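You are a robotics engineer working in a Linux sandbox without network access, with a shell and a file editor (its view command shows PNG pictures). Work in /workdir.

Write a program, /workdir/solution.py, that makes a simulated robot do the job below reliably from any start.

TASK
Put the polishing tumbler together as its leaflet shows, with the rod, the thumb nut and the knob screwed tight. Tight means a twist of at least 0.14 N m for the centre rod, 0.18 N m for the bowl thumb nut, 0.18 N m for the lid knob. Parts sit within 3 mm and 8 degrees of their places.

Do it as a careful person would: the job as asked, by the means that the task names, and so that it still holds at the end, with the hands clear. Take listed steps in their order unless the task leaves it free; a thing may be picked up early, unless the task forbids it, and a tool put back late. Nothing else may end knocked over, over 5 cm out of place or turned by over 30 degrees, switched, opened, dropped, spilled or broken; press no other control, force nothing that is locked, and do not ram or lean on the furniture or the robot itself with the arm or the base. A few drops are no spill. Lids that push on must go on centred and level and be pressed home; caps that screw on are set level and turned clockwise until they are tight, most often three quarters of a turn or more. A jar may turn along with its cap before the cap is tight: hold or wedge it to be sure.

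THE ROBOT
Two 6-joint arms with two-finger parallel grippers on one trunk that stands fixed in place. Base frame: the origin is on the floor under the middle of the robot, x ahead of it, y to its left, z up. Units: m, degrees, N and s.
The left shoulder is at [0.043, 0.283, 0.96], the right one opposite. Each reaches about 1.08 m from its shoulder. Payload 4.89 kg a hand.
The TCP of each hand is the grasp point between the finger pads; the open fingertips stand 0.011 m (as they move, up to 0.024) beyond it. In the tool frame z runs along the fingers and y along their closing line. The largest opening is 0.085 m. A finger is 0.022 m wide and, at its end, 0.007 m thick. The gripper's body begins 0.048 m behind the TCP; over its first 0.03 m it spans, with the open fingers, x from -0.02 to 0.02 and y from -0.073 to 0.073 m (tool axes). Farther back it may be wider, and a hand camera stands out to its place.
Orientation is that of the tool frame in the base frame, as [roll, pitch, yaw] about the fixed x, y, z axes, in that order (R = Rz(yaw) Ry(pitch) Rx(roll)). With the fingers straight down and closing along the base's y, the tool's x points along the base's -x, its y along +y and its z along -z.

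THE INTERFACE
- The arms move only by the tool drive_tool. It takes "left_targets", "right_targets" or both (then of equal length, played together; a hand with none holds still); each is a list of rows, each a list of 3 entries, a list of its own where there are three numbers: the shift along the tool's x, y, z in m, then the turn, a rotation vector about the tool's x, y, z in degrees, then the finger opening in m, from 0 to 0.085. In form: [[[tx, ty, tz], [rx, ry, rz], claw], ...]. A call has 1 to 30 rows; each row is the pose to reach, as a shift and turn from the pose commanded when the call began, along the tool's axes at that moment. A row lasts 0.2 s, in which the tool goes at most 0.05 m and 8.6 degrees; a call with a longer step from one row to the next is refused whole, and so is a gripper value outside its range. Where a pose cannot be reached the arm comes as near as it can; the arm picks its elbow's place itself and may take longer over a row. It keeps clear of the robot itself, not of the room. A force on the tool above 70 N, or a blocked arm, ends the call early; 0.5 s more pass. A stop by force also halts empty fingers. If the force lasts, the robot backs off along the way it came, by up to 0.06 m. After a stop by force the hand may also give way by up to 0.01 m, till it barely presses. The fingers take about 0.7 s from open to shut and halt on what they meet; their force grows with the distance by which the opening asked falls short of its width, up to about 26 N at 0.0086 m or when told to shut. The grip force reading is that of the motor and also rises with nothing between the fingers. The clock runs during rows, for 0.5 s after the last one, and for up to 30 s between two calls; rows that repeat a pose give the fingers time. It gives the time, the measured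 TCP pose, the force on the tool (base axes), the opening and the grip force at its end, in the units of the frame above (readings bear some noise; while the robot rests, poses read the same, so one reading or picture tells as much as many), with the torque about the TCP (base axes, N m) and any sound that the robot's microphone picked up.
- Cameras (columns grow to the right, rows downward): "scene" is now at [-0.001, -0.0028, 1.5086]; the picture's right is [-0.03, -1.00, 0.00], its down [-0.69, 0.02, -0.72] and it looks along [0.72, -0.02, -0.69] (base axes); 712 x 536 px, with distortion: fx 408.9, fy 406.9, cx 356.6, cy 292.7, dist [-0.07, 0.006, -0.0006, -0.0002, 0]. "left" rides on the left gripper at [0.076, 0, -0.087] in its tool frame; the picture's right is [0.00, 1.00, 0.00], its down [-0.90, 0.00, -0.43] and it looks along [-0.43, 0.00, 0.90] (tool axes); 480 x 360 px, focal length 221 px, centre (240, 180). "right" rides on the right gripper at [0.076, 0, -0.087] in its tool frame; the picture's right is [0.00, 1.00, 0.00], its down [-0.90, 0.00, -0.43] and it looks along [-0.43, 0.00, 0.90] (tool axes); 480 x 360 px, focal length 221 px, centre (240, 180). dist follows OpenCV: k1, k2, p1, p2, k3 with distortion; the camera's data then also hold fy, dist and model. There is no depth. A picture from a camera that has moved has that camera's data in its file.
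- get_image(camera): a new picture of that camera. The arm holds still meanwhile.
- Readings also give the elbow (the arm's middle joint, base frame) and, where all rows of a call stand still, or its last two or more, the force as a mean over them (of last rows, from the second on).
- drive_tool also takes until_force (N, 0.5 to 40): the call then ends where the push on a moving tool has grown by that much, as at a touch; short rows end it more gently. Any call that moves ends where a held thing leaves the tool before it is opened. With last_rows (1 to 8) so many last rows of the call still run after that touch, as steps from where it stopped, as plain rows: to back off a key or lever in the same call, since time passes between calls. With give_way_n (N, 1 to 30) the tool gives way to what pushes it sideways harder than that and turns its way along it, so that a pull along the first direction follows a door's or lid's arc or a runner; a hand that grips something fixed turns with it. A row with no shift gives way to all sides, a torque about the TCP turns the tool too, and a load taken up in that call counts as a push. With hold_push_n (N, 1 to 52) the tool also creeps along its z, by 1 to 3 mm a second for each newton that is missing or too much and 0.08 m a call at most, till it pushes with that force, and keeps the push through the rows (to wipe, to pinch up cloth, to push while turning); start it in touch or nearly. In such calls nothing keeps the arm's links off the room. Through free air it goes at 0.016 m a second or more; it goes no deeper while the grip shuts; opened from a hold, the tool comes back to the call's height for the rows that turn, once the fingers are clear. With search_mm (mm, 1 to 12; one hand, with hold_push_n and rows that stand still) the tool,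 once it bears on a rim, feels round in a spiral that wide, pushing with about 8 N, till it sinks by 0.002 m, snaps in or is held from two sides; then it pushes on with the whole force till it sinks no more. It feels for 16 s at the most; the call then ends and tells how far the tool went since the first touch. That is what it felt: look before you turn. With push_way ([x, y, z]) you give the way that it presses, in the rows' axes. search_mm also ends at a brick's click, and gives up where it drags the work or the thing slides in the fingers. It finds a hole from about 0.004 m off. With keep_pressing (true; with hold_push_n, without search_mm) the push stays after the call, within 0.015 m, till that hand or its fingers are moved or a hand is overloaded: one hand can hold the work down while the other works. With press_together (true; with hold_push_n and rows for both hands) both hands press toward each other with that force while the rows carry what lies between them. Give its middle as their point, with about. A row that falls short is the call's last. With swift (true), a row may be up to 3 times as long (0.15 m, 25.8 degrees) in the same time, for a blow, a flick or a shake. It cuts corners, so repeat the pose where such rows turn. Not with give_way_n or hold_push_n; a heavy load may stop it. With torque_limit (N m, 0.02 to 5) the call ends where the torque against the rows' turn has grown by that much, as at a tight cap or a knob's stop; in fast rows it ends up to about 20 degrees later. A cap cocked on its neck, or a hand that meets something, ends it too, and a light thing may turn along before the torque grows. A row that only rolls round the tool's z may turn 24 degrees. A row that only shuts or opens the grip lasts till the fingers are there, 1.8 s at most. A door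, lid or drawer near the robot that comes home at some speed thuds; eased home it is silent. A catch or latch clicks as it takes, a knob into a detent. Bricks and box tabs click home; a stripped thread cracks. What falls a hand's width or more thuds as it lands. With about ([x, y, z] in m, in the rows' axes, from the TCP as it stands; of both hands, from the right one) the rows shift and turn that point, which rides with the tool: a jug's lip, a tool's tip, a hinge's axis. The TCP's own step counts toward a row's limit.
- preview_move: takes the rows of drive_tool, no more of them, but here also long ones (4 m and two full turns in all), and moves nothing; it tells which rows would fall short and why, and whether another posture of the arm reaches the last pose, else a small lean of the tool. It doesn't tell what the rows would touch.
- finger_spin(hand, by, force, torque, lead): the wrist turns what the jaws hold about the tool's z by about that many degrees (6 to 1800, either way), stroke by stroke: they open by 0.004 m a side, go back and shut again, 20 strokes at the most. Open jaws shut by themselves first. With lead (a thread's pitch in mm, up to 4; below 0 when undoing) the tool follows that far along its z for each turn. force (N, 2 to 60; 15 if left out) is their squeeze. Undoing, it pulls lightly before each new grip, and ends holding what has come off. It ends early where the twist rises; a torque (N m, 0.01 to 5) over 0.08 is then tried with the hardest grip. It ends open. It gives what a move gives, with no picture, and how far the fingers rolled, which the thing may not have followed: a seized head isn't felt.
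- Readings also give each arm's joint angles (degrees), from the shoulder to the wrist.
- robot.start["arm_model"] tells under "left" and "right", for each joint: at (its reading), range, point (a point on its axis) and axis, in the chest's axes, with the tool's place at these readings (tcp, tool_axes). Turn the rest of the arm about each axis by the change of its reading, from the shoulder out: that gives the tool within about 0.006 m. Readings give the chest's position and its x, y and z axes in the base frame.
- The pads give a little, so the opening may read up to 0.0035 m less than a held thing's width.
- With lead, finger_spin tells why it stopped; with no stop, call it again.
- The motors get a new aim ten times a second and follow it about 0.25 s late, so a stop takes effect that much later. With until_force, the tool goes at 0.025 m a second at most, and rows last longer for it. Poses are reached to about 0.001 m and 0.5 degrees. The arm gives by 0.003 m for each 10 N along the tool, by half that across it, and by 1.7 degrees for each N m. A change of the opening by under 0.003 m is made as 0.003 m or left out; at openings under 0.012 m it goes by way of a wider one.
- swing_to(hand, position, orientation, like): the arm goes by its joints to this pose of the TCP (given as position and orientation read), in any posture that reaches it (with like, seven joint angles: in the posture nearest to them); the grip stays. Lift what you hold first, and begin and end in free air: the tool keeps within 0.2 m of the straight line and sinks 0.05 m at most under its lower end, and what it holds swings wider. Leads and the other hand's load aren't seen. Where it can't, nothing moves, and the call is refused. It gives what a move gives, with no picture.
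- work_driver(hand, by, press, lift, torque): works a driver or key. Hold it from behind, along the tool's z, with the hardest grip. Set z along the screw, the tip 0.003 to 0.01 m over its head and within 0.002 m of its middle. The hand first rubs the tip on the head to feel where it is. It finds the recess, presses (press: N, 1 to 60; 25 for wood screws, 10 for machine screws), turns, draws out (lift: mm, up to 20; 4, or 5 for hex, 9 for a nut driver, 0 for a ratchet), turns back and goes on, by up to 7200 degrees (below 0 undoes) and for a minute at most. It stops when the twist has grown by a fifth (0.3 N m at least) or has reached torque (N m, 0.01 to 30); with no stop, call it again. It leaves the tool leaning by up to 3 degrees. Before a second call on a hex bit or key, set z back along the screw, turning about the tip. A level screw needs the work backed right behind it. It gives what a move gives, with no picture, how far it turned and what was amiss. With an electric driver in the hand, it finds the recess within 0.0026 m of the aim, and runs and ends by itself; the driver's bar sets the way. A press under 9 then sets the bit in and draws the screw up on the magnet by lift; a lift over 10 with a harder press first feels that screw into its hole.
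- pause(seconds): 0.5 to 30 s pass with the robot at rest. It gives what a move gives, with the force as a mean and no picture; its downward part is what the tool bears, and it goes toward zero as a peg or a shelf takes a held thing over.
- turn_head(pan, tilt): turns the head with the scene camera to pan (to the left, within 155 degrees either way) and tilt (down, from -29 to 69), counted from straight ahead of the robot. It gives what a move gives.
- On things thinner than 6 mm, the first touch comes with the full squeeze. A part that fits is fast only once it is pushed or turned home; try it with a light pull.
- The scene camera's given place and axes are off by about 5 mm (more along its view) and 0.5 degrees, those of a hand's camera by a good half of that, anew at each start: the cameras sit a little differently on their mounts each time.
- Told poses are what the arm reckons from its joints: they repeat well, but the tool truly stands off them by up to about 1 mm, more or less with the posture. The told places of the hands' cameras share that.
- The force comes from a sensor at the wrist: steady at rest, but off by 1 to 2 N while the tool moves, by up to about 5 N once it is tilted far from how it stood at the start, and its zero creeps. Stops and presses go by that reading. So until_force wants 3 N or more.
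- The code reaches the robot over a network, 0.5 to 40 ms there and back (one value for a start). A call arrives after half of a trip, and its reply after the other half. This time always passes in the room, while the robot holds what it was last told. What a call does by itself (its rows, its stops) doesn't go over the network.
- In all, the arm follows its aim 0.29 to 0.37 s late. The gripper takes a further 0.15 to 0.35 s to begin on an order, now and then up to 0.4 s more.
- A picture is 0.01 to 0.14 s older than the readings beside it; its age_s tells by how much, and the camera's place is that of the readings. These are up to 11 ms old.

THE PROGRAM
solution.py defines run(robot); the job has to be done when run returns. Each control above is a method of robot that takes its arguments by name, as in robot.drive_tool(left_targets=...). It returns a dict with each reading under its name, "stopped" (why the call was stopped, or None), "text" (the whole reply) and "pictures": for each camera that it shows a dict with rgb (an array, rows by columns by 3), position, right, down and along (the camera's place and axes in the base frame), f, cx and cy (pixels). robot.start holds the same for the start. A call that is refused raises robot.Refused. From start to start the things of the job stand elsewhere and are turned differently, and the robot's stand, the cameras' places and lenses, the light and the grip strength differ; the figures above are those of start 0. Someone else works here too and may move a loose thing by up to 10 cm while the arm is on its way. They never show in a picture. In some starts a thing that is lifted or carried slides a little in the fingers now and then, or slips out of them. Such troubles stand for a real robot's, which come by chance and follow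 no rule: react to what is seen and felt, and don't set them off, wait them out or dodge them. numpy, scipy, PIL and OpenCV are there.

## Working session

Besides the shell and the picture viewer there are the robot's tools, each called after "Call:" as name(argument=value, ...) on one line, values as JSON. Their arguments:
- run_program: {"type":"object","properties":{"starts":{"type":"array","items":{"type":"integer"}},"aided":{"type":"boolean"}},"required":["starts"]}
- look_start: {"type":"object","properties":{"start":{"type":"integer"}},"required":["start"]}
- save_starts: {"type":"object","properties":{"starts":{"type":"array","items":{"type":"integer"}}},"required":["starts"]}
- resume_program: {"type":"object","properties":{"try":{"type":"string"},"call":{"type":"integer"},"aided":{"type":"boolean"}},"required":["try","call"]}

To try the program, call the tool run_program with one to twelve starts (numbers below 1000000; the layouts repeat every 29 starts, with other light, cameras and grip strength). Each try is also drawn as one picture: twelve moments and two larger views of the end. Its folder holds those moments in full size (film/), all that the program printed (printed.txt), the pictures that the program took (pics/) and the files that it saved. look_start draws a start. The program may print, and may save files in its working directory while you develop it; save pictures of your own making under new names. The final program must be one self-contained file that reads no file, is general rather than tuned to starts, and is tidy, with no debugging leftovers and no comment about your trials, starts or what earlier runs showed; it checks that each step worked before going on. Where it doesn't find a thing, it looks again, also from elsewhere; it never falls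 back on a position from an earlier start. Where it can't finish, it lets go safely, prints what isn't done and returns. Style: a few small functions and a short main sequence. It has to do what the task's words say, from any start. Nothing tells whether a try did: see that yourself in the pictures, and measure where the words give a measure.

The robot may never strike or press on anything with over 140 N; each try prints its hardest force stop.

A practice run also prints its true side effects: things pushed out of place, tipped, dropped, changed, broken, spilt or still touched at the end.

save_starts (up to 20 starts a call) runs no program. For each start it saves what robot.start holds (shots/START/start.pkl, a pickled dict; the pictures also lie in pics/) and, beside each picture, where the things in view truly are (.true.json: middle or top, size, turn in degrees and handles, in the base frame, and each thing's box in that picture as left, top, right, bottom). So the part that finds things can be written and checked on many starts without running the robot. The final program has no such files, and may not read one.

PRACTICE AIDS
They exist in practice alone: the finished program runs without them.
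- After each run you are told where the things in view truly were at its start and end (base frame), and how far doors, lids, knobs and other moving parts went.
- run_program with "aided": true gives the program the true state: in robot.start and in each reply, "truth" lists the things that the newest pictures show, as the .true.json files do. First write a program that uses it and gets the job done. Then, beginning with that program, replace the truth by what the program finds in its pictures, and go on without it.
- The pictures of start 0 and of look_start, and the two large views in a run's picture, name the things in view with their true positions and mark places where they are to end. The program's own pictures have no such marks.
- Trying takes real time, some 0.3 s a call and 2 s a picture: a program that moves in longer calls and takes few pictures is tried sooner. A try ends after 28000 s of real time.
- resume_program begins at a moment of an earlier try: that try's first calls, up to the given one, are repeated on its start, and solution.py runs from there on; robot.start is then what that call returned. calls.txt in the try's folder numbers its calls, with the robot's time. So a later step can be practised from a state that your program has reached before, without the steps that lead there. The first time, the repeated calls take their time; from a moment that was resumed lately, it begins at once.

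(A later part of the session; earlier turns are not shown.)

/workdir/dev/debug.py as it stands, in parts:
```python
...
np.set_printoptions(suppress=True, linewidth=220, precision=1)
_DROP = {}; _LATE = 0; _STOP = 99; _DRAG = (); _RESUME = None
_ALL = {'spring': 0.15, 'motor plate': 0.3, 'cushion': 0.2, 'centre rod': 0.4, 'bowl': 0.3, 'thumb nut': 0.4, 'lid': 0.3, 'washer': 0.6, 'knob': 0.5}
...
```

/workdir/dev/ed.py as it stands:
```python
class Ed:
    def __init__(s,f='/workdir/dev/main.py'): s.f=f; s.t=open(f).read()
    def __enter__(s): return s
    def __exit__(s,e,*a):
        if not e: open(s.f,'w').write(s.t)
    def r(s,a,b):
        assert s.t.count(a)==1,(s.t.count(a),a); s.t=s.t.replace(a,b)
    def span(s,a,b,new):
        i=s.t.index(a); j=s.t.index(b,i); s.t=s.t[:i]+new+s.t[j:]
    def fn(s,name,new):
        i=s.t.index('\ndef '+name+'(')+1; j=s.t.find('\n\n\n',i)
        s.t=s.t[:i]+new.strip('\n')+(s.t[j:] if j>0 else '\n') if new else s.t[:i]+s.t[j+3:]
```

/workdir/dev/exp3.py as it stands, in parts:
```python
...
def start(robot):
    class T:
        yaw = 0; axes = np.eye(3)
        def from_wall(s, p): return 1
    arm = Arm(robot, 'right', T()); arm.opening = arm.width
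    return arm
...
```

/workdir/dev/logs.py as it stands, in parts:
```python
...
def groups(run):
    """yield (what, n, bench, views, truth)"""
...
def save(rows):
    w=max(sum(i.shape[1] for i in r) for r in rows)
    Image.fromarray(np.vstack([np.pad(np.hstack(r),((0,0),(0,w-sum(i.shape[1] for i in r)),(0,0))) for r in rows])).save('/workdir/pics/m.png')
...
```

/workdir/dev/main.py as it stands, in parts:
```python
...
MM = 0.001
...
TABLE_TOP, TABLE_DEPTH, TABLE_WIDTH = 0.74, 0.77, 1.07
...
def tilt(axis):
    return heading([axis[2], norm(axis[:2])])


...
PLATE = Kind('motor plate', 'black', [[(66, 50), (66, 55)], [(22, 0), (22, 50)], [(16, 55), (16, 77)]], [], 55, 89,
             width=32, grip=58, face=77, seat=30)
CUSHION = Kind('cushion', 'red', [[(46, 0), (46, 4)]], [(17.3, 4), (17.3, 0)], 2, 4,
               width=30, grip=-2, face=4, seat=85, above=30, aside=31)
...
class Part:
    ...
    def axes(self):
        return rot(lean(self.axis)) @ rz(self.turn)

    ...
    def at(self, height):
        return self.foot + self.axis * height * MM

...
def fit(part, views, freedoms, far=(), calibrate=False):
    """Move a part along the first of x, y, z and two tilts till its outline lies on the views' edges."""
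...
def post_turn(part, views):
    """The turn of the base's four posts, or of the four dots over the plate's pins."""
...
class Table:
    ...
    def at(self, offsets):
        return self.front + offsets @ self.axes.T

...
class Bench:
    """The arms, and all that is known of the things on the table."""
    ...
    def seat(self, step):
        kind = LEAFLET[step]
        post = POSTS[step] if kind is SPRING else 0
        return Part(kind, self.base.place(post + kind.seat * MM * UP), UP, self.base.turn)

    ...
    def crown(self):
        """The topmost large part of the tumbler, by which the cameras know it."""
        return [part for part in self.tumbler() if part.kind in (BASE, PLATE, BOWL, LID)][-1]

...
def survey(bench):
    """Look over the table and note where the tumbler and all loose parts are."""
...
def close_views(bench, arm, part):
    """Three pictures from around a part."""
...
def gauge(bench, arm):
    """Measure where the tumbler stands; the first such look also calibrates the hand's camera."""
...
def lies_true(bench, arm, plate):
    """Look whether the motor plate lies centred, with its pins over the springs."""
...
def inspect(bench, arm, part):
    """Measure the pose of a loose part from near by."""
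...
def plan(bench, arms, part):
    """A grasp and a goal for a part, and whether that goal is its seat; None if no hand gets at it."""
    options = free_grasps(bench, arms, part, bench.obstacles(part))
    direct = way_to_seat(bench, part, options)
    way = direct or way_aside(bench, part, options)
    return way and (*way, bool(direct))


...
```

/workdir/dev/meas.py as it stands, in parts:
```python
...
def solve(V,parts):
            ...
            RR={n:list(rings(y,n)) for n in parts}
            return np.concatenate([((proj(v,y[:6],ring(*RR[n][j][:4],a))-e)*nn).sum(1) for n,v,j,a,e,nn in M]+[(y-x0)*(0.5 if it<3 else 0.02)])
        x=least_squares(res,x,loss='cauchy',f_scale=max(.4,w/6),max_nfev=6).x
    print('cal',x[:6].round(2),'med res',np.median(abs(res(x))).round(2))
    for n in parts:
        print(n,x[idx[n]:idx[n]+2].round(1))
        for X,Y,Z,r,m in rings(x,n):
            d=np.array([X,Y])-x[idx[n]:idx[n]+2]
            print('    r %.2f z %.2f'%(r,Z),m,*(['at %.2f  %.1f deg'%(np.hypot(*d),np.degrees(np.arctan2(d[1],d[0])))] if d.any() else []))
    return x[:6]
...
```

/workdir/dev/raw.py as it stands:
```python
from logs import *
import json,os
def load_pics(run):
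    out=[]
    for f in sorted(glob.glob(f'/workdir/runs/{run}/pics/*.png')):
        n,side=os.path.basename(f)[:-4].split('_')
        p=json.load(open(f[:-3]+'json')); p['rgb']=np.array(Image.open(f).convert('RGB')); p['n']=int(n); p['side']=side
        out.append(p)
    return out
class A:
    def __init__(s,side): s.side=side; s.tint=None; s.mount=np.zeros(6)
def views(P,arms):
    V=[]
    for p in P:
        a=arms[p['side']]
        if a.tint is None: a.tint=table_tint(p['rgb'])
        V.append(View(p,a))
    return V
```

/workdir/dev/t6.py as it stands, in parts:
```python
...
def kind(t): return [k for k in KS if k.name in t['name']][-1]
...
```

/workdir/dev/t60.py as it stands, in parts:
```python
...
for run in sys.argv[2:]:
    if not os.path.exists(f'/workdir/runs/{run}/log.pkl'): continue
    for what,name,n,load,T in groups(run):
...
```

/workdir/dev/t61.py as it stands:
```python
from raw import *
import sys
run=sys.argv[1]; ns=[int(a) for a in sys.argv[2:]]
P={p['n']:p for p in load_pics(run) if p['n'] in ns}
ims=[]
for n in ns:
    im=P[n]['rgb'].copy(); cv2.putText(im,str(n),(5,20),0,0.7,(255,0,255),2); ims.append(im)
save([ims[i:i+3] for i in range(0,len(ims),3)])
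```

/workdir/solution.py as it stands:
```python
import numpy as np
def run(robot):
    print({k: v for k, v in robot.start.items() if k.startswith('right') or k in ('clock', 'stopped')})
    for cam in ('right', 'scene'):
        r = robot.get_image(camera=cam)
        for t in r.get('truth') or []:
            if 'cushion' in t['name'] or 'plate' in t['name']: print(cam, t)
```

```bash
cd /workdir/dev; cp main.py main_044.py; cat > e57.py <<'E'
from ed import Ed
with Ed('main.py') as e:
    e.fn('lies_true', '''def lies_true(bench, arm, part):
    """Look whether a flat part lies centred and, if it is the motor plate, with its pins over the springs."""
    views = close_views(bench, arm, part)
    seen = fit(part, views, 2)
    twist = (post_turn(seen, views) - part.turn + 45) % 90 - 45 if part.kind is PLATE else 0
    shift, part.foot, part.turn, part.felt = seen.foot - part.foot, seen.foot, part.turn + twist, seen.score > 0.5
    return part.felt and norm(shift) < 4 * MM and abs(twist) < 6
''')
    e.r("(kind is not PLATE or lies_true(bench, arm, part))", "(kind not in (PLATE, CUSHION) or lies_true(bench, arm, part))")
E
python e57.py; diff main_044.py main.py; cat t56.py; cat > t62.py <<'E'
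# cushion on its seat: fit in the gauge pictures taken after it was placed
from raw import *
import sys
for run in sorted(os.path.basename(r) for r in glob.glob('/workdir/runs/0*') if os.path.exists(r+'/log.pkl') and int(os.path.basename(r)[:3])>=20):
    try:
        for what,name,k,load,T in groups(run):
            if what=='gauge':
                b,V=load()
                if b.done in (6,7) and len(V)==3:
                    c=fit(b.crown(),V,2,calibrate=not V[0].arm.mount.any()); b.base.foot=np.r_[c.foot[:2],TABLE_TOP]
                    s=b.seat(5); out=[]
                    for ex in (-2,0,2):
                        f=fit(replace(s,foot=s.at(ex)),V,2); out.append('%.2f %.1f'%(f.score,norm((f.foot-s.foot)[:2])*1000))
                    print(run,k,b.done,'plate %.2f'%c.score,out,flush=True)
    except Exception as e: print(run,'skip',str(e)[:50])
E
OMP_NUM_THREADS=1 timeout 550 python t62.py
```

```text
781,787c781,787
< def lies_true(bench, arm, plate):
<     """Look whether the motor plate lies centred, with its pins over the springs."""
<     views = close_views(bench, arm, plate)
<     seen = fit(plate, views, 2)
<     shift, twist = seen.foot - plate.foot, (post_turn(seen, views) - plate.turn + 45) % 90 - 45
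<     plate.foot, plate.turn = seen.foot, plate.turn + twist
<     return norm(shift) < 4 * MM and abs(twist) < 6
---
> def lies_true(bench, arm, part):
>     """Look whether a flat part lies centred and, if it is the motor plate, with its pins over the springs."""
>     views = close_views(bench, arm, part)
>     seen = fit(part, views, 2)
>     twist = (post_turn(seen, views) - part.turn + 45) % 90 - 45 if part.kind is PLATE else 0
>     shift, part.foot, part.turn, part.felt = seen.foot - part.foot, seen.foot, part.turn + twist, seen.score > 0.5
>     return part.felt and norm(shift) < 4 * MM and abs(twist) < 6
1165c1165
<     return excess < 2.5 and (kind is not PLATE or lies_true(bench, arm, part))
---
>     return excess < 2.5 and (kind not in (PLATE, CUSHION) or lies_true(bench, arm, part))
from raw import *
P=load_pics('041_start123456'); np.set_printoptions(precision=2)
print(' '.join('%d:%s'%(p['n'],table_tint(p['rgb'])) for p in P if p['side']=='right'))
class R: start=pickle.load(open('/workdir/shots/300008/start.pkl','rb'))
R.start['pictures']['scene']=[p for p in P if p['side']=='scene'][0]
b=Bench(R); arms={a.side:a for a in b.arms}
V=views([p for p in P if p['n']>0][:8],arms); main.survey_views=lambda b:V; b.surveys=1
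survey(b); np.set_printoptions(precision=0)
for p in [b.base]+b.loose: print(p.kind.name,p.at(p.kind.height/2)*1000,'%.0f %.2f'%(tilt(p.axis),p.score))
020_start43 238 6 plate 0.91 ['0.55 0.9', '0.73 0.8', '0.77 0.9']
020_start9 234 6 plate 0.92 ['0.62 0.8', '0.77 0.7', '0.80 0.7']
021_start32 skip 'scene'
024_start63 318 6 plate 0.95 ['0.65 1.8', '0.81 1.5', '0.81 1.3']
024_start64 204 6 plate 0.89 ['0.64 1.4', '0.79 1.3', '0.80 1.3']
024_start65 218 6 plate 0.91 ['0.57 0.9', '0.75 1.1', '0.81 1.2']
024_start69 286 6 plate 0.96 ['0.64 1.2', '0.80 1.1', '0.81 1.1']
024_start72 205 6 plate 0.91 ['0.64 1.4', '0.80 1.3', '0.81 1.2']
024_start73 205 6 plate 0.92 ['0.62 1.1', '0.79 1.0', '0.79 1.0']
027_start92 216 6 plate 0.91 ['0.63 1.7', '0.79 1.5', '0.78 1.3']
027_start93 217 6 plate 0.92 ['0.66 1.6', '0.82 1.5', '0.79 1.5']
027_start93 301 6 plate 0.90 ['0.64 1.6', '0.74 1.5', '0.71 1.4']
027_start93 308 6 plate 0.92 ['0.62 1.9', '0.77 1.6', '0.74 1.4']
027_start93 340 6 plate 0.91 ['0.63 1.5', '0.76 1.5', '0.76 1.4']
027_start93 347 6 plate 0.93 ['0.62 1.7', '0.76 1.5', '0.70 1.3']
027_start93 378 6 plate 0.90 ['0.64 1.6', '0.75 1.5', '0.72 1.4']
027_start93 385 6 plate 0.93 ['0.60 1.8', '0.76 1.6', '0.75 1.4']
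028_start16 223 6 plate 0.90 ['0.66 1.4', '0.82 1.2', '0.77 1.1']
028_start17 204 6 plate 0.94 ['0.61 1.2', '0.78 1.1', '0.79 1.1']
028_start19 202 6 plate 0.90 ['0.70 1.5', '0.84 1.4', '0.79 1.3']
028_start20 237 6 plate 0.91 ['0.64 1.5', '0.77 1.4', '0.82 1.3']
028_start21 208 6 plate 0.90 ['0.66 1.4', '0.80 1.5', '0.79 1.4']
028_start22 198 6 plate 0.89 ['0.56 0.9', '0.73 0.8', '0.79 0.8']
028_start23 230 6 plate 0.94 ['0.66 1.2', '0.80 1.2', '0.77 1.2']
028_start24 238 6 plate 0.95 ['0.65 1.6', '0.78 1.6', '0.79 1.6']
028_start25 224 6 plate 0.86 ['0.57 0.9', '0.75 1.0', '0.80 1.1']
028_start27 205 6 plate 0.93 ['0.63 1.5', '0.79 1.5', '0.80 1.4']
029_start116 232 6 plate 0.92 ['0.63 1.8', '0.80 1.6', '0.80 1.6']
029_start116 291 6 plate 0.89 ['0.66 1.8', '0.80 1.6', '0.79 1.5']
029_start116 321 6 plate 0.92 ['0.64 1.7', '0.80 1.6', '0.80 1.6']
029_start116 353 6 plate 0.90 ['0.66 1.7', '0.81 1.7', '0.83 1.6']
029_start116 389 6 plate 0.91 ['0.63 1.8', '0.80 1.6', '0.78 1.6']
029_start116 421 6 plate 0.92 ['0.66 1.6', '0.80 1.6', '0.82 1.6']
029_start116 451 6 plate 0.90 ['0.62 1.6', '0.78 1.6', '0.81 1.5']
029_start116 527 6 plate 0.91 ['0.63 1.7', '0.77 1.6', '0.82 1.6']
029_start45 261 6 plate 0.90 ['0.68 1.6', '0.80 1.5', '0.80 1.4']
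029_start45 297 6 plate 0.88 ['0.63 1.4', '0.80 1.4', '0.79 1.4']
029_start45 304 6 plate 0.90 ['0.59 1.8', '0.75 1.5', '0.78 1.2']
029_start45 335 6 plate 0.86 ['0.65 1.5', '0.80 1.4', '0.81 1.4']
029_start45 371 6 plate 0.90 ['0.66 1.6', '0.77 1.5', '0.80 1.4']
029_start45 415 6 plate 0.89 ['0.68 1.5', '0.82 1.4', '0.84 1.4']
029_start45 434 6 plate 0.87 ['0.59 2.1', '0.75 1.6', '0.80 1.3']
029_start45 503 6 plate 0.89 ['0.66 1.6', '0.78 1.4', '0.78 1.4']
029_start45 533 6 plate 0.86 ['0.67 1.6', '0.81 1.5', '0.83 1.5']
029_start45 565 6 plate 0.90 ['0.66 1.4', '0.81 1.4', '0.84 1.4']
029_start45 601 6 plate 0.86 ['0.63 1.6', '0.79 1.5', '0.76 1.4']
029_start45 633 6 plate 0.86 ['0.64 1.5', '0.80 1.5', '0.82 1.5']
029_start45 652 6 plate 0.86 ['0.59 2.0', '0.76 1.6', '0.81 1.2']
029_start45 683 6 plate 0.90 ['0.68 1.4', '0.80 1.4', '0.83 1.4']
029_start45 690 6 plate 0.91 ['0.66 1.9', '0.79 1.6', '0.83 1.3']
029_start45 707 6 plate 0.92 ['0.66 1.4', '0.80 1.4', '0.83 1.4']
029_start45 739 6 plate 0.87 ['0.66 1.6', '0.76 1.5', '0.78 1.5']
029_start45 758 6 plate 0.87 ['0.61 1.9', '0.78 1.5', '0.79 1.3']
029_start46 364 6 plate 0.92 ['0.60 0.4', '0.76 0.3', '0.76 0.3']
029_start48 441 6 plate 0.91 ['0.74 1.6', '0.82 1.5', '0.83 1.5']
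029_start48 472 6 plate 0.94 ['0.71 1.7', '0.83 1.6', '0.81 1.6']
029_start48 502 6 plate 0.94 ['0.66 1.5', '0.81 1.5', '0.77 1.5']
029_start48 540 6 plate 0.89 ['0.68 1.6', '0.82 1.6', '0.78 1.5']
029_start48 660 7 plate 0.94 ['0.75 1.6', '0.83 1.6', '0.84 1.5']
029_start50 381 6 plate 0.89 ['0.57 1.4', '0.73 1.4', '0.77 1.4']
029_start50 502 7 plate 0.84 ['0.65 0.9', '0.75 1.0', '0.81 1.2']
029_start51 339 6 plate 0.93 ['0.67 0.8', '0.79 0.8', '0.80 0.7']
029_start51 346 6 plate 0.82 ['0.59 1.3', '0.71 1.0', '0.79 0.8']
029_start51 383 6 plate 0.94 ['0.68 0.9', '0.79 0.8', '0.77 0.7']
029_start51 402 6 plate 0.81 ['0.59 1.2', '0.76 0.8', '0.79 0.6']
029_start51 433 6 plate 0.92 ['0.65 0.9', '0.78 0.8', '0.78 0.8']
029_start51 440 6 plate 0.83 ['0.61 1.4', '0.74 1.0', '0.80 0.7']
029_start51 490 6 plate 0.84 ['0.62 1.4', '0.74 1.1', '0.79 0.8']
029_start51 522 6 plate 0.92 ['0.69 0.9', '0.78 0.8', '0.76 0.7']
029_start51 560 6 plate 0.89 ['0.64 0.8', '0.79 0.7', '0.76 0.7']
029_start51 567 6 plate 0.81 ['0.56 1.1', '0.75 0.8', '0.81 0.7']
029_start51 598 6 plate 0.90 ['0.70 0.8', '0.81 0.8', '0.77 0.7']
029_start51 690 7 plate 0.96 ['0.75 0.9', '0.84 0.9', '0.83 0.9']
029_start52 402 7 plate 0.90 ['0.70 1.4', '0.80 1.4', '0.84 1.3']
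029_start54 231 6 plate 0.91 ['0.64 1.9', '0.81 1.7', '0.78 1.5']
029_start54 348 7 plate 0.94 ['0.71 1.7', '0.81 1.5', '0.81 1.4']
029_start55 297 6 plate 0.90 ['0.62 1.0', '0.75 0.9', '0.82 0.9']
029_start55 333 6 plate 0.88 ['0.61 0.9', '0.75 0.8', '0.82 0.8']
029_start55 377 6 plate 0.91 ['0.56 0.8', '0.75 0.9', '0.80 0.9']
029_start55 411 6 plate 0.88 ['0.63 0.9', '0.77 0.9', '0.83 0.9']
032_start54 39 6 plate 0.95 ['0.61 1.8', '0.79 1.7', '0.83 1.6']
033_start145 268 6 plate 0.91 ['0.63 1.6', '0.78 1.2', '0.78 1.0']
033_start148 222 6 plate 0.93 ['0.66 1.3', '0.81 1.4', '0.76 1.4']
033_start150 203 6 plate 0.91 ['0.58 1.3', '0.75 1.5', '0.76 1.6']
033_start151 414 6 plate 0.93 ['0.67 1.5', '0.82 1.4', '0.79 1.4']
033_start151 454 6 plate 0.89 ['0.63 1.4', '0.78 1.4', '0.78 1.3']
033_start152 219 6 plate 0.91 ['0.63 1.6', '0.78 1.4', '0.79 1.2']
033_start154 201 6 plate 0.94 ['0.66 1.0', '0.81 0.9', '0.80 0.9']
033_start155 205 6 plate 0.92 ['0.59 1.2', '0.75 1.1', '0.79 1.0']
033_start156 205 6 plate 0.91 ['0.65 1.3', '0.79 1.2', '0.76 1.2']
034_start157 211 6 plate 0.90 ['0.58 1.1', '0.74 1.0', '0.78 1.0']
034_start159 204 6 plate 0.92 ['0.66 1.5', '0.82 1.5', '0.78 1.4']
034_start160 203 6 plate 0.93 ['0.59 1.2', '0.76 1.2', '0.81 1.1']
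034_start162 255 6 plate 0.90 ['0.58 0.8', '0.73 0.7', '0.75 0.7']
034_start164 252 6 plate 0.90 ['0.62 1.3', '0.76 1.3', '0.78 1.3']
034_start164 312 6 plate 0.91 ['0.63 1.3', '0.78 1.2', '0.80 1.2']
034_start169 243 6 plate 0.94 ['0.65 1.4', '0.80 1.4', '0.80 1.4']
034_start169 353 7 plate 0.92 ['0.72 1.7', '0.83 1.5', '0.85 1.4']
034_start170 238 6 plate 0.88 ['0.54 1.1', '0.73 1.1', '0.77 1.2']
034_start172 253 6 plate 0.88 ['0.61 1.3', '0.77 1.3', '0.79 1.3']
```

```bash
cd /workdir/dev; cat > t63.py <<'E'
from raw import *
for run,lo,base,turn in (('044_start810017',237,(0.826,-0.082),43),('044_start810024',267,None,0)):
    P=load_pics(run)
    class R: start=pickle.load(open('/workdir/shots/300008/start.pkl','rb'))
    R.start['pictures']['scene']=[p for p in P if p['side']=='scene'][0]
    b=Bench(R); arms={a.side:a for a in b.arms}
    V=views([p for p in P if p['n']>0][:8],arms); main.survey_views=lambda b:V; b.surveys=1
    survey(b); b.done=5; b.surveys=2
    Q=[p for p in P if p['n']>=lo]
    V=views(Q[:8],arms); survey(b)
    for p in [b.base]+b.loose: print(p.kind.name,p.at(p.kind.height/2)*1000,'%.0f %.2f'%(tilt(p.axis),p.score))
    G=views(Q[8:11],arms); main.close_views=lambda *a:G
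    gauge(b,G[0].arm); s=b.seat(5); f=fit(s,G,2); print('seat fit %.2f'%f.score,(f.foot-s.foot)*1000, lies_true(b,G[0].arm,s))
    c=[p for p in b.loose if p.kind is CUSHION][0]; b.turner=G[0].arm
    inspect(b,G[0].arm,c); print('inspect',c.at(2)*1000,tilt(c.axis),c.score)
    w=plan(b,b.arms,c); print(w and (w[0].arm.side,w[0].cost,w[0].bite,(w[0].tcp-c.foot)*1000,tilt(-w[0].axes[:,2]),w[2]))
E
OMP_NUM_THREADS=1 python t63.py
```

```text
base [823.6 -83.  771. ] 0 0.00
bowl [ 874.1 -290.8  783. ] 0 0.75
lid [ 660.6 -287.7  758.2] 0 0.74
cushion [849.8 -20.1 783.4] 68 0.55
washer [ 651.9 -432.3  756.1] 0 0.93
thumb nut [ 860.6 -438.7  755. ] 0 0.81
knob [ 732.3 -433.9  757.5] 0 0.78
centre rod [1003.8 -452.7  752.5] 90 0.69
seat fit 0.20 [-0.6 -1.1  0. ] False
inspect [812.3 -25.8 830.2] 23.928149020615955 0.8396836343694631
('right', np.float64(114.6228884764028), np.float64(0.005999999999999997), array([29.4,  6.9, 23.9]), np.float64(23.92814902061595), True)
base [836.9 -24.4 771. ] 0 0.00
bowl [ 873.3 -213.8  783. ] 0 0.68
lid [ 690.1 -240.5  758.5] 0 0.84
cushion [775.1  88.5 750. ] 0 0.74
washer [ 646.3 -384.3  756.2] 0 0.94
thumb nut [ 812.1 -366.9  755. ] 0 0.97
knob [ 749.4 -391.4  757.5] 0 0.81
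centre rod [1055.2 -370.8  752.5] 90 0.58
seat fit 0.30 [0.3 0.7 0. ] False
inspect [775.6  91.  750. ] 0.0 0.9491593537643501
('right', np.float64(95.44186478552211), np.float64(0.0032000000000000023), array([-15.5,  26.8,  24.2]), np.float64(7.016709298534876e-15), True)
```

```bash
cd /workdir/dev; OMP_NUM_THREADS=1 python t61.py 044_start810024 286 289 291 301 305 308 347 349 353 362 364 366
```

```text
(no output)
```

View /workdir/pics/m.png

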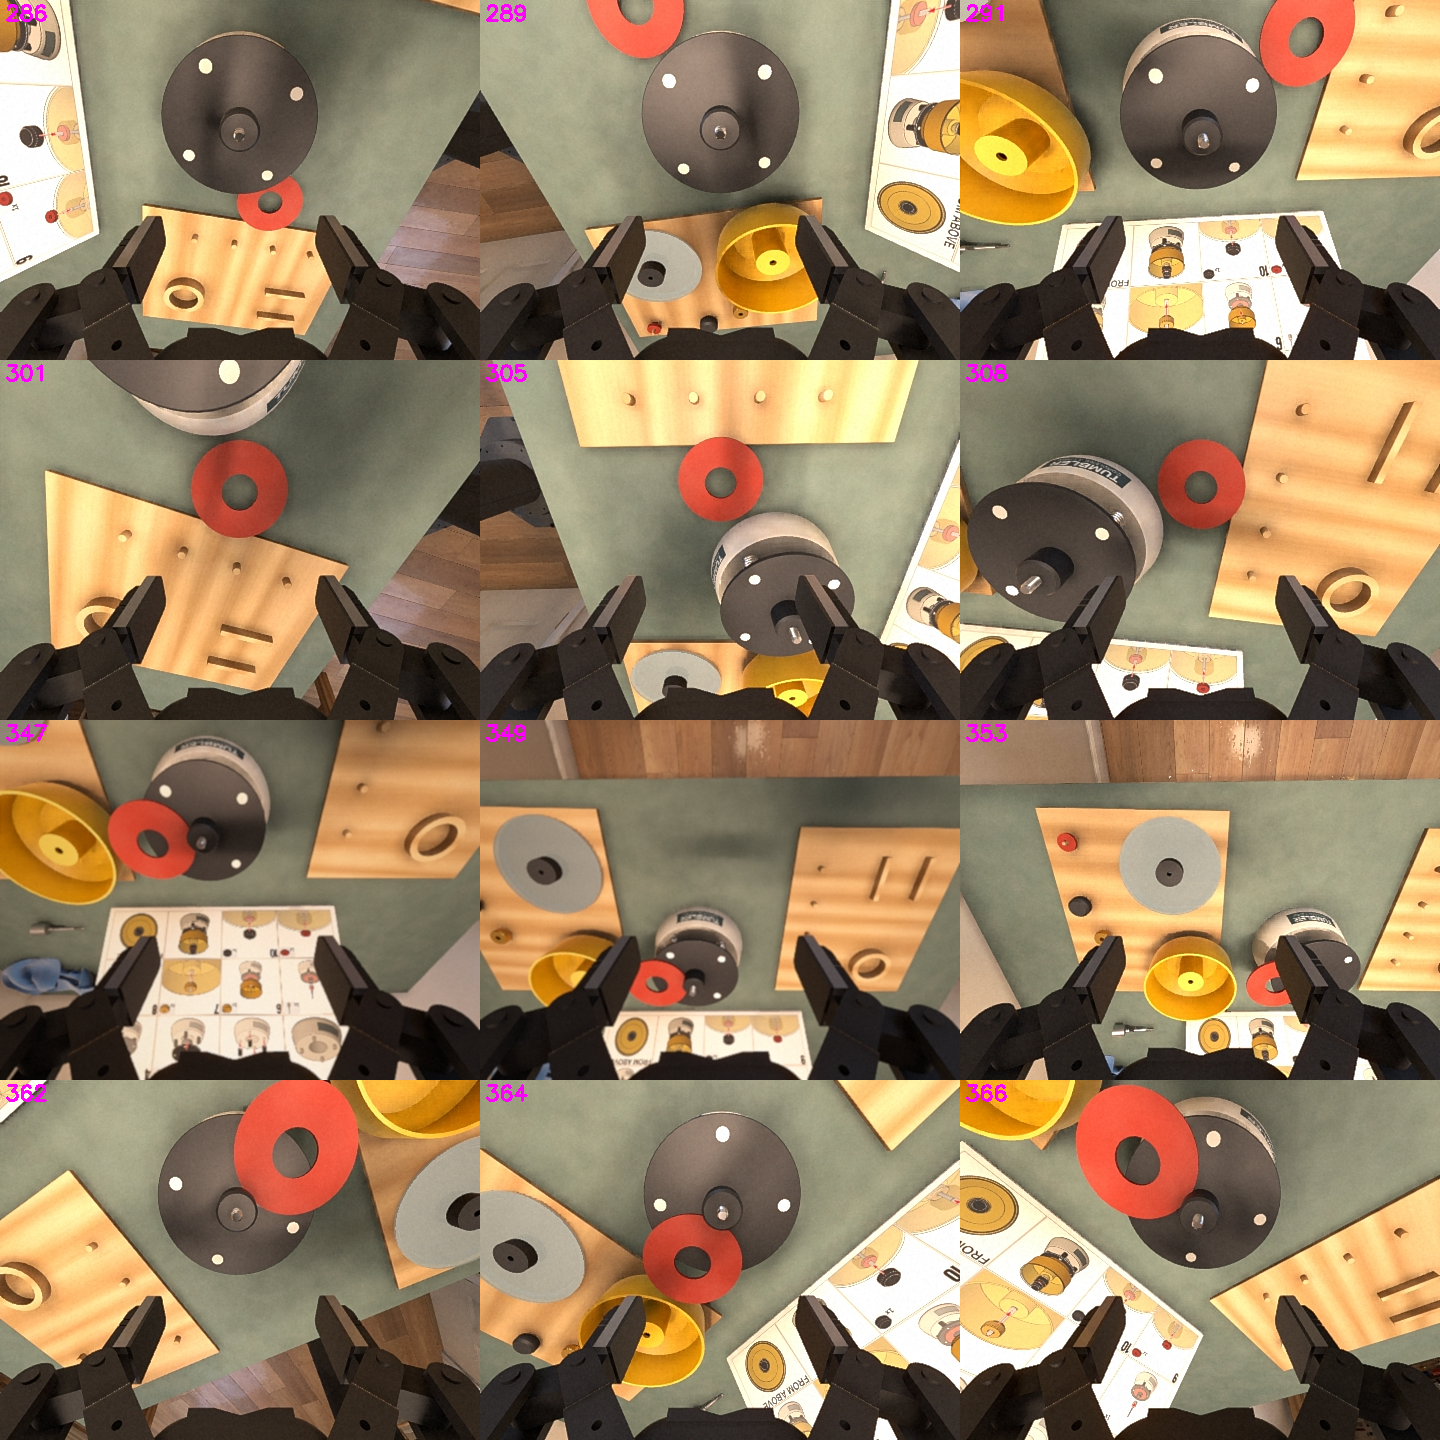

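Call:
resume_program(try="044_start810024", call=274, aided=true)

```text
start 810024: the program ran to its end; ended at 589 s after 2 calls; force stops 0; side effects: none; picture: runs/047_start810024/film.png
truly, at the start (base frame, m): tumbler base middle [0.846, -0.02, 0.771], turned -96.0 degrees; coil spring middle [0.81, 0.108, 0.748], turned 179.0 degrees; coil spring middle [0.653, 0.141, 0.763], turned 155.0 degrees; coil spring middle [0.84, 0.105, 0.748], turned -1.0 degrees; coil spring middle [0.766, 0.096, 0.755], turned -142.0 degrees; motor plate middle [0.881, 0.293, 0.792], turned -91.0 degrees; rubber cushion middle [0.711, 0.295, 0.762], turned -91.0 degrees; tumbler bowl middle [0.872, -0.214, 0.783], turned -3.0 degrees; tumbler lid middle [0.689, -0.241, 0.76], turned -92.0 degrees; lid washer middle [0.645, -0.385, 0.758], turned -92.0 degrees; centre rod middle [1.056, -0.373, 0.749], turned -146.0 degrees; bowl thumb nut middle [0.811, -0.368, 0.755], turned -70.0 degrees; lid knob middle [0.748, -0.392, 0.757], turned -41.0 degrees; bowl board middle [0.778, -0.294, 0.754], turned -92.0 degrees; spring board middle [0.795, 0.254, 0.752], turned -91.0 degrees
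truly, at the end (base frame, m): tumbler base middle [0.838, -0.023, 0.771], turned -96.0 degrees; coil spring middle [0.798, -0.057, 0.805], turned 169.0 degrees; coil spring middle [0.805, 0.017, 0.805], turned 164.0 degrees; coil spring middle [0.872, -0.063, 0.805], turned -122.0 degrees; coil spring middle [0.879, 0.011, 0.805], turned -106.0 degrees; motor plate middle [0.838, -0.023, 0.814], turned -96.0 degrees; rubber cushion middle [0.839, -0.025, 0.876], turned -180.0 degrees; tumbler bowl middle [0.872, -0.214, 0.783], turned -3.0 degrees; tumbler lid middle [0.689, -0.241, 0.76], turned -92.0 degrees; centre rod middle [1.056, -0.373, 0.749], turned -146.0 degrees; tumbler leaflet middle [1.116, -0.019, 0.873], turned -90.0 degrees; spring board middle [0.795, 0.254, 0.752], turned -91.0 degrees; bowl board middle [0.778, -0.294, 0.754], turned -92.0 degrees
{'stopped': None, 'clock': 588.7, 'right_position': [0.8307, 0.0075, 0.8948], 'right_orientation': [179.8, 0.2, -167.2], 'right_contact_force': [1.2, 0.3, -1.3], 'right_ft_torque': [-0.03, 0.16, 0.0], 'right_width': 0.0387, 'right_grasp_force': 0.0, 'right_joint angles': [20.2, 63.0, 0.0, 29.5, 92.6, 89.8, 7.4], 'right_elbow': [0.4131, -0.283, 1.153], "right joints allow a turn about the tool's z of": [160.0, -180.0]}
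right {'name': 'motor plate', 'centre': [0.838, -0.023, 0.814], 'size': [0.132, 0.132, 0.089], 'yaw': -96.0, 'tilt': 0, 'foot_top_z': [0.77, 0.859]}
right {'name': 'rubber cushion', 'centre': [0.839, -0.025, 0.876], 'size': [0.092, 0.092, 0.004], 'yaw': -180.0, 'tilt': 2, 'foot_top_z': [0.872, 0.879]}
scene {'name': 'motor plate', 'centre': [0.838, -0.023, 0.814], 'size': [0.132, 0.132, 0.089], 'yaw': -96.0, 'tilt': 0, 'foot_top_z': [0.77, 0.859]}
scene {'name': 'rubber cushion', 'centre': [0.839, -0.025, 0.876], 'size': [0.092, 0.092, 0.004], 'yaw': -180.0, 'tilt': 2, 'foot_top_z': [0.872, 0.879]}
```

```bash
cd /workdir; grep -h "FELT cushion" runs/*/printed.txt | awk '{print $NF}' | sort -n | uniq -c | tr '\n' ';'; sed 's/_RESUME = None/_RESUME = (5, 0.826, -0.082, 43)/; s/_STOP = 99/_STOP = 6/' dev/debug.py | cat dev/main.py - > solution.py
```

```text
      2 -0.9;      1 -0.7;      3 -0.6;      1 -0.5;      4 -0.4;      3 -0.3;      2 -0.2;      7 -0.1;      1 -0.0;     12 0.0;      9 0.1;      9 0.2;      8 0.3;      4 0.4;      7 0.5;      4 0.6;      3 0.7;      6 0.8;      1 0.9;      1 1.0;      1 1.1;      1 1.2;      2 1.3;
```

Call:
resume_program(try="044_start810017", call=195, aided=true)

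```text
start 810017: the program ran to its end; ended at 574 s after 85 calls; force stops 0; side effects: none; picture: runs/048_start810017/film.png
truly, at the start (base frame, m): tumbler base middle [0.826, -0.082, 0.771], turned -92.0 degrees; coil spring middle [0.857, 0.031, 0.748], turned 179.0 degrees; coil spring middle [0.645, 0.09, 0.763], turned -115.0 degrees; coil spring middle [0.784, 0.073, 0.763], turned -2.0 degrees; coil spring middle [0.736, 0.095, 0.763], turned -47.0 degrees; motor plate middle [0.876, 0.222, 0.792], turned -91.0 degrees; rubber cushion middle [0.706, 0.223, 0.762], turned -91.0 degrees; tumbler bowl middle [0.875, -0.289, 0.783], turned -91.0 degrees; tumbler lid middle [0.662, -0.286, 0.76], turned 20.0 degrees; lid washer middle [0.654, -0.431, 0.758], turned -91.0 degrees; centre rod middle [1.005, -0.451, 0.753], turned -125.0 degrees; bowl thumb nut middle [0.861, -0.437, 0.755], turned -107.0 degrees; lid knob middle [0.734, -0.432, 0.757], turned -91.0 degrees; spring board middle [0.791, 0.182, 0.752], turned -91.0 degrees; bowl board middle [0.785, -0.338, 0.754], turned -91.0 degrees
truly, at the end (base frame, m): tumbler base middle [0.826, -0.082, 0.771], turned -92.0 degrees; coil spring middle [0.788, -0.117, 0.805], turned -135.0 degrees; coil spring middle [0.791, -0.044, 0.805], turned 19.0 degrees; motor plate middle [0.827, -0.082, 0.814], turned -92.0 degrees; rubber cushion middle [0.828, -0.082, 0.827], turned 176.0 degrees; tumbler bowl middle [0.875, -0.289, 0.783], turned -91.0 degrees; tumbler lid middle [0.662, -0.286, 0.76], turned 20.0 degrees; lid washer middle [0.654, -0.431, 0.758], turned -91.0 degrees; centre rod middle [1.005, -0.451, 0.753], turned -125.0 degrees; bowl thumb nut middle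 [0.861, -0.437, 0.755], turned -107.0 degrees; lid knob middle [0.734, -0.432, 0.757], turned -91.0 degrees
                                                                                                                                                                                                                                                                                                                                                                                                                                                                                                                                                                                                                                                                                                                                                                                                                                                                                                                                                                                                                                                                                                                                                                                                                                                                                                                                                                                                                                                                                                                                                                                                                                                                                                                                                                                                                                                                                                                                                                                                                                                                                                                                                                                                                                                                                                                                                                                   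                                                                                                                                                                                     
SUM t=574 real=152 c2x2 c1
```

```bash
cd /workdir; cut -c1-230 runs/048_start810017/printed.txt; sed 's/_RESUME = None/_RESUME = (5, 0.838, -0.023, 39)/; s/_STOP = 99/_STOP = 6/' dev/debug.py | cat dev/main.py - > solution.py
```

```text
[ 419 #1]       r drive_tool ['until_force'] [825.3 -75.7 119.7] F [-3.8, 14.7, 10.7] w 51.9 stopped in row 2 (right hand): touch
[ 420 #2]       r drive_tool ['until_force'] [826.  -76.  122.6] F [-0.6, -0.9, 6.1] w 47.7 stopped in row 3 (right hand): touch
[ 421 #3]       r drive_tool ['until_force'] [826.9 -75.9 127.1] F [-0.2, 0.2, 8.2] w 42.3 stopped in row 3 (right hand): touch
[ 422 #4]       r drive_tool ['until_force'] [827.1 -75.1 130.5] F [0.3, 1.4, 6.3] w 38.7 stopped in row 3 (right hand): touch
[ 423 #5]       r drive_tool ['until_force'] [826.8 -75.2 132.1] F [0.2, 0.3, 2.5] w 37.2 stopped in row 3 (right hand): touch
[ 424 #6]       r drive_tool ['until_force'] [826.6 -74.7 132.8] F [0.9, 0.1, 1.7] w 36.9 stopped in row 3 (right hand): touch
[ 454 #27]   survey base at [824.2 -83.3   0. ] tilt 0 hd 0 turn 43.0 sc 0.00
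[ 454 #27]   survey bowl at [ 874.2 -290.7    8. ] tilt 0 hd 0 turn 0.0 sc 0.73
[ 454 #27]   survey lid at [ 660.8 -287.6    5.3] tilt 0 hd 0 turn 0.0 sc 0.80
[ 454 #27]   survey cushion at [823.4 -12.1   0. ] tilt 0 hd 0 turn 0.0 sc 0.51
[ 454 #27]   survey washer at [ 652.1 -432.7   12.8] tilt 0 hd 0 turn 0.0 sc 0.92
[ 454 #27]   survey thumb nut at [ 860.6 -438.7    8. ] tilt 0 hd 0 turn 0.0 sc 0.82
[ 454 #27]   survey knob at [ 732.6 -434.2    8. ] tilt 0 hd 0 turn 0.0 sc 0.75
[ 454 #27]   survey centre rod at [1041.5 -478.6   12.5] tilt 90 hd 146 turn 0.0 sc 0.67
[ 470 #33] gauge right motor plate at [825.6 -80.8  30. ] tilt 0 hd 0 turn 43.0 sc 0.00 | ERR [-0.4 -0.8 -4.5] tilt 4 turn 42 mount [ 1.7  0.5  1.9 -1.8  0.3  0.1]
[ 480 #37]       r drive_tool ['until_force'] [825.5 -80.9 104.6] F [0.0, 0.1, 1.4] w 77.1 stopped in row 27 (right hand): touch
[ 482 #38]       r drive_tool ['until_force'] [825.5 -80.9 104.6] F [-0.4, 0.2, 1.5] w 77.1 stopped in row 4 (right hand): touch
[ 482 #38]   FELT cushion 1.9
[ 482 #39]   seat cushion at [825.6 -80.8  85. ] tilt 0 hd 0 turn 43.0 sc 0.00 | ERR [  6.6 -82.8  54. ] tilt 49 turn 22
[ 488 #43]       r drive_tool ['until_force'] [825.5 -80.8 104.8] F [0.9, 0.0, 0.4] w 77.1 stopped in row 15 (right hand): touch
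[ 489 #44]       r drive_tool ['until_force'] [825.5 -80.8 104.8] F [0.2, 0.3, 1.7] w 77.1 stopped in row 4 (right hand): touch
[ 489 #44]   FELT cushion 2.1
[ 489 #45]   seat cushion at [825.6 -80.8  85. ] tilt 0 hd 0 turn 43.0 sc 0.00 | ERR [  6.6 -82.8  54. ] tilt 49 turn 22
[ 504 #53]   lies true False cushion at [826.4 -80.8  87.1] tilt 0 hd 0 turn 43.0 sc 0.00 | ERR [  7.4 -82.8  56.1] tilt 49 turn 22
[ 518 #59] inspect right cushion at [819.   -0.1  34.9] tilt 49 hd 99 turn 0.0 sc 0.75 | ERR [-0.2 -0.6  3.2] tilt 49 turn 22
[ 518 #59]   pick tool tilt 39 roll -62 width 30 open 42 bite 4.2 cost 126
[ 532 #63]   gripped w 29.1 [786.1   9.7  52.7]
[ 539 #67]   in hand cushion at [825.4 -80.6 130.5] tilt 0 hd -5 turn 16.4 sc 0.75 | ERR [ 1.4 -2.6  2.5] tilt 0 turn 41 tool tilt 10 yaw 22 w 29.1
[ 541 #68]   lowered [-0.6 -0.2 -0. ]
[ 541 #68]   inserted [-0.6 -0.2 -0. ]
[ 553 #73]       r drive_tool ['until_force'] [825.6 -80.6 103.5] F [0.2, -0.4, 1.8] w 76.8 stopped in row 9 (right hand): touch
[ 554 #74]       r drive_tool ['until_force'] [825.6 -80.6 103.5] F [0.2, 0.2, 1.7] w 76.8 stopped in row 4 (right hand): touch
[ 554 #74]   FELT cushion 0.8
[ 554 #75]   seat cushion at [825.6 -80.8  85. ] tilt 0 hd 0 turn 43.0 sc 0.00 | ERR [-2.4  1.2  0. ] tilt 0 turn 41
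[ 570 #83]   lies true True cushion at [828.2 -82.8  85.8] tilt 0 hd 0 turn 43.0 sc 0.75 | ERR [ 0.2 -0.8  0.8] tilt 0 turn 41
Stopped: debug stop. Not done: centre rod, bowl, thumb nut, lid, washer, knob
                                                                                                                                                                                                                                      
SUM t=574 real=152 c2x2 c1
```

Call:
resume_program(try="044_start810024", call=276, aided=true)

```text
start 810024: the program ran to its end; ended at 771 s after 81 calls; force stops 0; side effects: none; picture: runs/049_start810024/film.png
truly, at the start (base frame, m): tumbler base middle [0.846, -0.02, 0.771], turned -96.0 degrees; coil spring middle [0.81, 0.108, 0.748], turned 179.0 degrees; coil spring middle [0.653, 0.141, 0.763], turned 155.0 degrees; coil spring middle [0.84, 0.105, 0.748], turned -1.0 degrees; coil spring middle [0.766, 0.096, 0.755], turned -142.0 degrees; motor plate middle [0.881, 0.293, 0.792], turned -91.0 degrees; rubber cushion middle [0.711, 0.295, 0.762], turned -91.0 degrees; tumbler bowl middle [0.872, -0.214, 0.783], turned -3.0 degrees; tumbler lid middle [0.689, -0.241, 0.76], turned -92.0 degrees; lid washer middle [0.645, -0.385, 0.758], turned -92.0 degrees; centre rod middle [1.056, -0.373, 0.749], turned -146.0 degrees; bowl thumb nut middle [0.811, -0.368, 0.755], turned -70.0 degrees; lid knob middle [0.748, -0.392, 0.757], turned -41.0 degrees; bowl board middle [0.778, -0.294, 0.754], turned -92.0 degrees; spring board middle [0.795, 0.254, 0.752], turned -91.0 degrees
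truly, at the end (base frame, m): tumbler base middle [0.838, -0.023, 0.771], turned -96.0 degrees; coil spring middle [0.798, -0.056, 0.805], turned 169.0 degrees; coil spring middle [0.805, 0.018, 0.805], turned 164.0 degrees; motor plate middle [0.838, -0.022, 0.814], turned -95.0 degrees; rubber cushion middle [0.838, -0.021, 0.827], turned 158.0 degrees; tumbler bowl middle [0.872, -0.214, 0.783], turned -3.0 degrees; tumbler lid middle [0.689, -0.241, 0.76], turned -92.0 degrees; lid washer middle [0.645, -0.385, 0.758], turned -92.0 degrees; centre rod middle [1.056, -0.373, 0.749], turned -146.0 degrees; bowl thumb nut middle [0.811, -0.368, 0.755], turned -70.0 degrees; lid knob middle [0.748, -0.392, 0.757], turned -41.0 degrees
                                                                                                                                                                                                                                                                                                                                                                                                                                                                                                                                                                                                                                                                                                                                                                                                                                                                                                                                                                                                                                                                                                                                                                                                                                                                                                                                                                                                                                                                                                                                                                                                                                                                                                                  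                                                                                                                                                                                                                                                                                                                                                                                                                                                                                                                                                                                                                                                                                                                                                                                                                                                     
SUM t=771 real=197 c-0 c0x2
```

```bash
cd /workdir; cut -c1-230 runs/049_start810024/printed.txt; cd dev; cat > t64.py <<'E'
from logs import *
run=sys.argv[1]; rows=[]
for what,name,k,load,T in groups(run):
    if what.split()[0] in ('gauge','true','inspect') and int(sys.argv[2])<=k<=int(sys.argv[3]):
        b,V=load(); ims=[v.picture['rgb'][:260,60:420].copy() for v in V[:3]]
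        cv2.putText(ims[0],f'{what} {k}',(5,20),0,0.7,(255,0,255),2); rows.append(ims)
save(rows)
E
OMP_NUM_THREADS=1 python t64.py 048_start810017 0 999
```

```text
[ 599 #1]       r drive_tool ['until_force'] [838.1 -22.2 112.3] F [0.6, -1.4, 5.2] w 31.9 stopped in row 3 (right hand): touch
[ 600 #2]       r drive_tool ['until_force'] [838.1 -22.2 112.3] F [0.7, -1.1, 0.1] w 31.9 stopped in row 3 (right hand): touch
[ 630 #23]   survey base at [836.9 -24.5   0. ] tilt 0 hd 0 turn 39.0 sc 0.00
[ 630 #23]   survey bowl at [ 873.1 -213.7    8. ] tilt 0 hd 0 turn 0.0 sc 0.68
[ 630 #23]   survey lid at [ 690.3 -240.5    5.8] tilt 0 hd 0 turn 0.0 sc 0.86
[ 630 #23]   survey cushion at [876.5 -83.7  30.3] tilt 41 hd -63 turn 0.0 sc 0.47
[ 630 #23]   survey washer at [ 646.5 -384.4   13.5] tilt 0 hd 0 turn 0.0 sc 0.92
[ 630 #23]   survey thumb nut at [ 812.3 -366.9    8. ] tilt 0 hd 0 turn 0.0 sc 0.96
[ 630 #23]   survey knob at [ 749.9 -391.7    8. ] tilt 0 hd 0 turn 0.0 sc 0.84
[ 630 #23]   survey centre rod at [1052.5 -414.9   12.5] tilt 90 hd 87 turn 0.0 sc 0.55
[ 630 #23]   survey cushion at [850.3 -80.9  87.8] tilt 0 hd 0 turn 0.0 sc 0.65
[ 672 #29] gauge right motor plate at [838.1 -22.5  30. ] tilt 0 hd 0 turn 39.0 sc 0.00 | ERR [0.1 0.5 0.5] tilt 0 turn 39 mount [-0.3 -0.5 -2.5 -1.7 -0.4  0.1]
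[ 682 #33]       r drive_tool ['until_force'] [837.8 -22.6 102.6] F [0.9, -0.7, 0.5] w 77.5 stopped in row 28 (right hand): touch
[ 684 #34]       r drive_tool ['until_force'] [837.8 -22.6 102.6] F [0.5, -0.5, 0.7] w 77.5 stopped in row 4 (right hand): touch
[ 684 #34]   FELT cushion -0.1
[ 684 #35]   seat cushion at [838.1 -22.5  85. ] tilt 0 hd 0 turn 39.0 sc 0.00 | ERR [-12.9  58.5   0. ] tilt 0 turn 45
[ 690 #39]       r drive_tool ['until_force'] [838.1 -22.4 103. ] F [0.4, -0.6, 1.3] w 77.5 stopped in row 15 (right hand): touch
[ 692 #40]       r drive_tool ['until_force'] [838.1 -22.4 103. ] F [0.6, -0.7, 1.4] w 77.5 stopped in row 4 (right hand): touch
[ 692 #40]   FELT cushion 0.3
[ 692 #41]   seat cushion at [838.1 -22.5  85. ] tilt 0 hd 0 turn 39.0 sc 0.00 | ERR [-12.9  58.5   0. ] tilt 0 turn 45
[ 707 #49]   lies true False cushion at [838.1 -20.6  85.3] tilt 0 hd 0 turn 39.0 sc 0.00 | ERR [-12.9  60.4   0.3] tilt 0 turn 45
[ 721 #55] inspect right cushion at [850.9 -80.4  86.2] tilt 0 hd 0 turn 0.0 sc 0.93 | ERR [-0.1  0.6  1.2] tilt 0 turn 45
[ 721 #55]   pick tool tilt 0 roll -29 width 30 open 42 bite 6.0 cost 77
[ 731 #59]   gripped w 31.6 [828.7 -58.7 108.5]
[ 735 #63]   in hand cushion at [838.4 -22.2 131.7] tilt 0 hd -92 turn 69.0 sc 0.93 | ERR [ 0.4 -0.2  1.7] tilt 0 turn 23 tool tilt 0 yaw 24 w 31.6
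[ 738 #64]   lowered [ 0.4 -0.2 -0.5]
[ 738 #64]   inserted [ 0.4 -0.2 -0.5]
[ 751 #69]       r drive_tool ['until_force'] [838.  -22.5 102.8] F [0.4, -0.5, 1.3] w 77.5 stopped in row 9 (right hand): touch
[ 752 #70]       r drive_tool ['until_force'] [838.  -22.5 102.8] F [0.5, -1.0, 1.7] w 77.5 stopped in row 4 (right hand): touch
[ 752 #70]   FELT cushion 0.1
[ 752 #71]   seat cushion at [838.1 -22.5  85. ] tilt 0 hd 0 turn 39.0 sc 0.00 | ERR [ 0.1 -1.5  0. ] tilt 0 turn 23
[ 767 #79]   lies true True cushion at [838.  -20.6  85.1] tilt 0 hd 0 turn 39.0 sc 0.93 | ERR [-0.   0.4  0.1] tilt 0 turn 23
Stopped: debug stop. Not done: centre rod, bowl, thumb nut, lid, washer, knob
                                                                                                                                                                                                                                      
SUM t=771 real=197 c-0 c0x2
```

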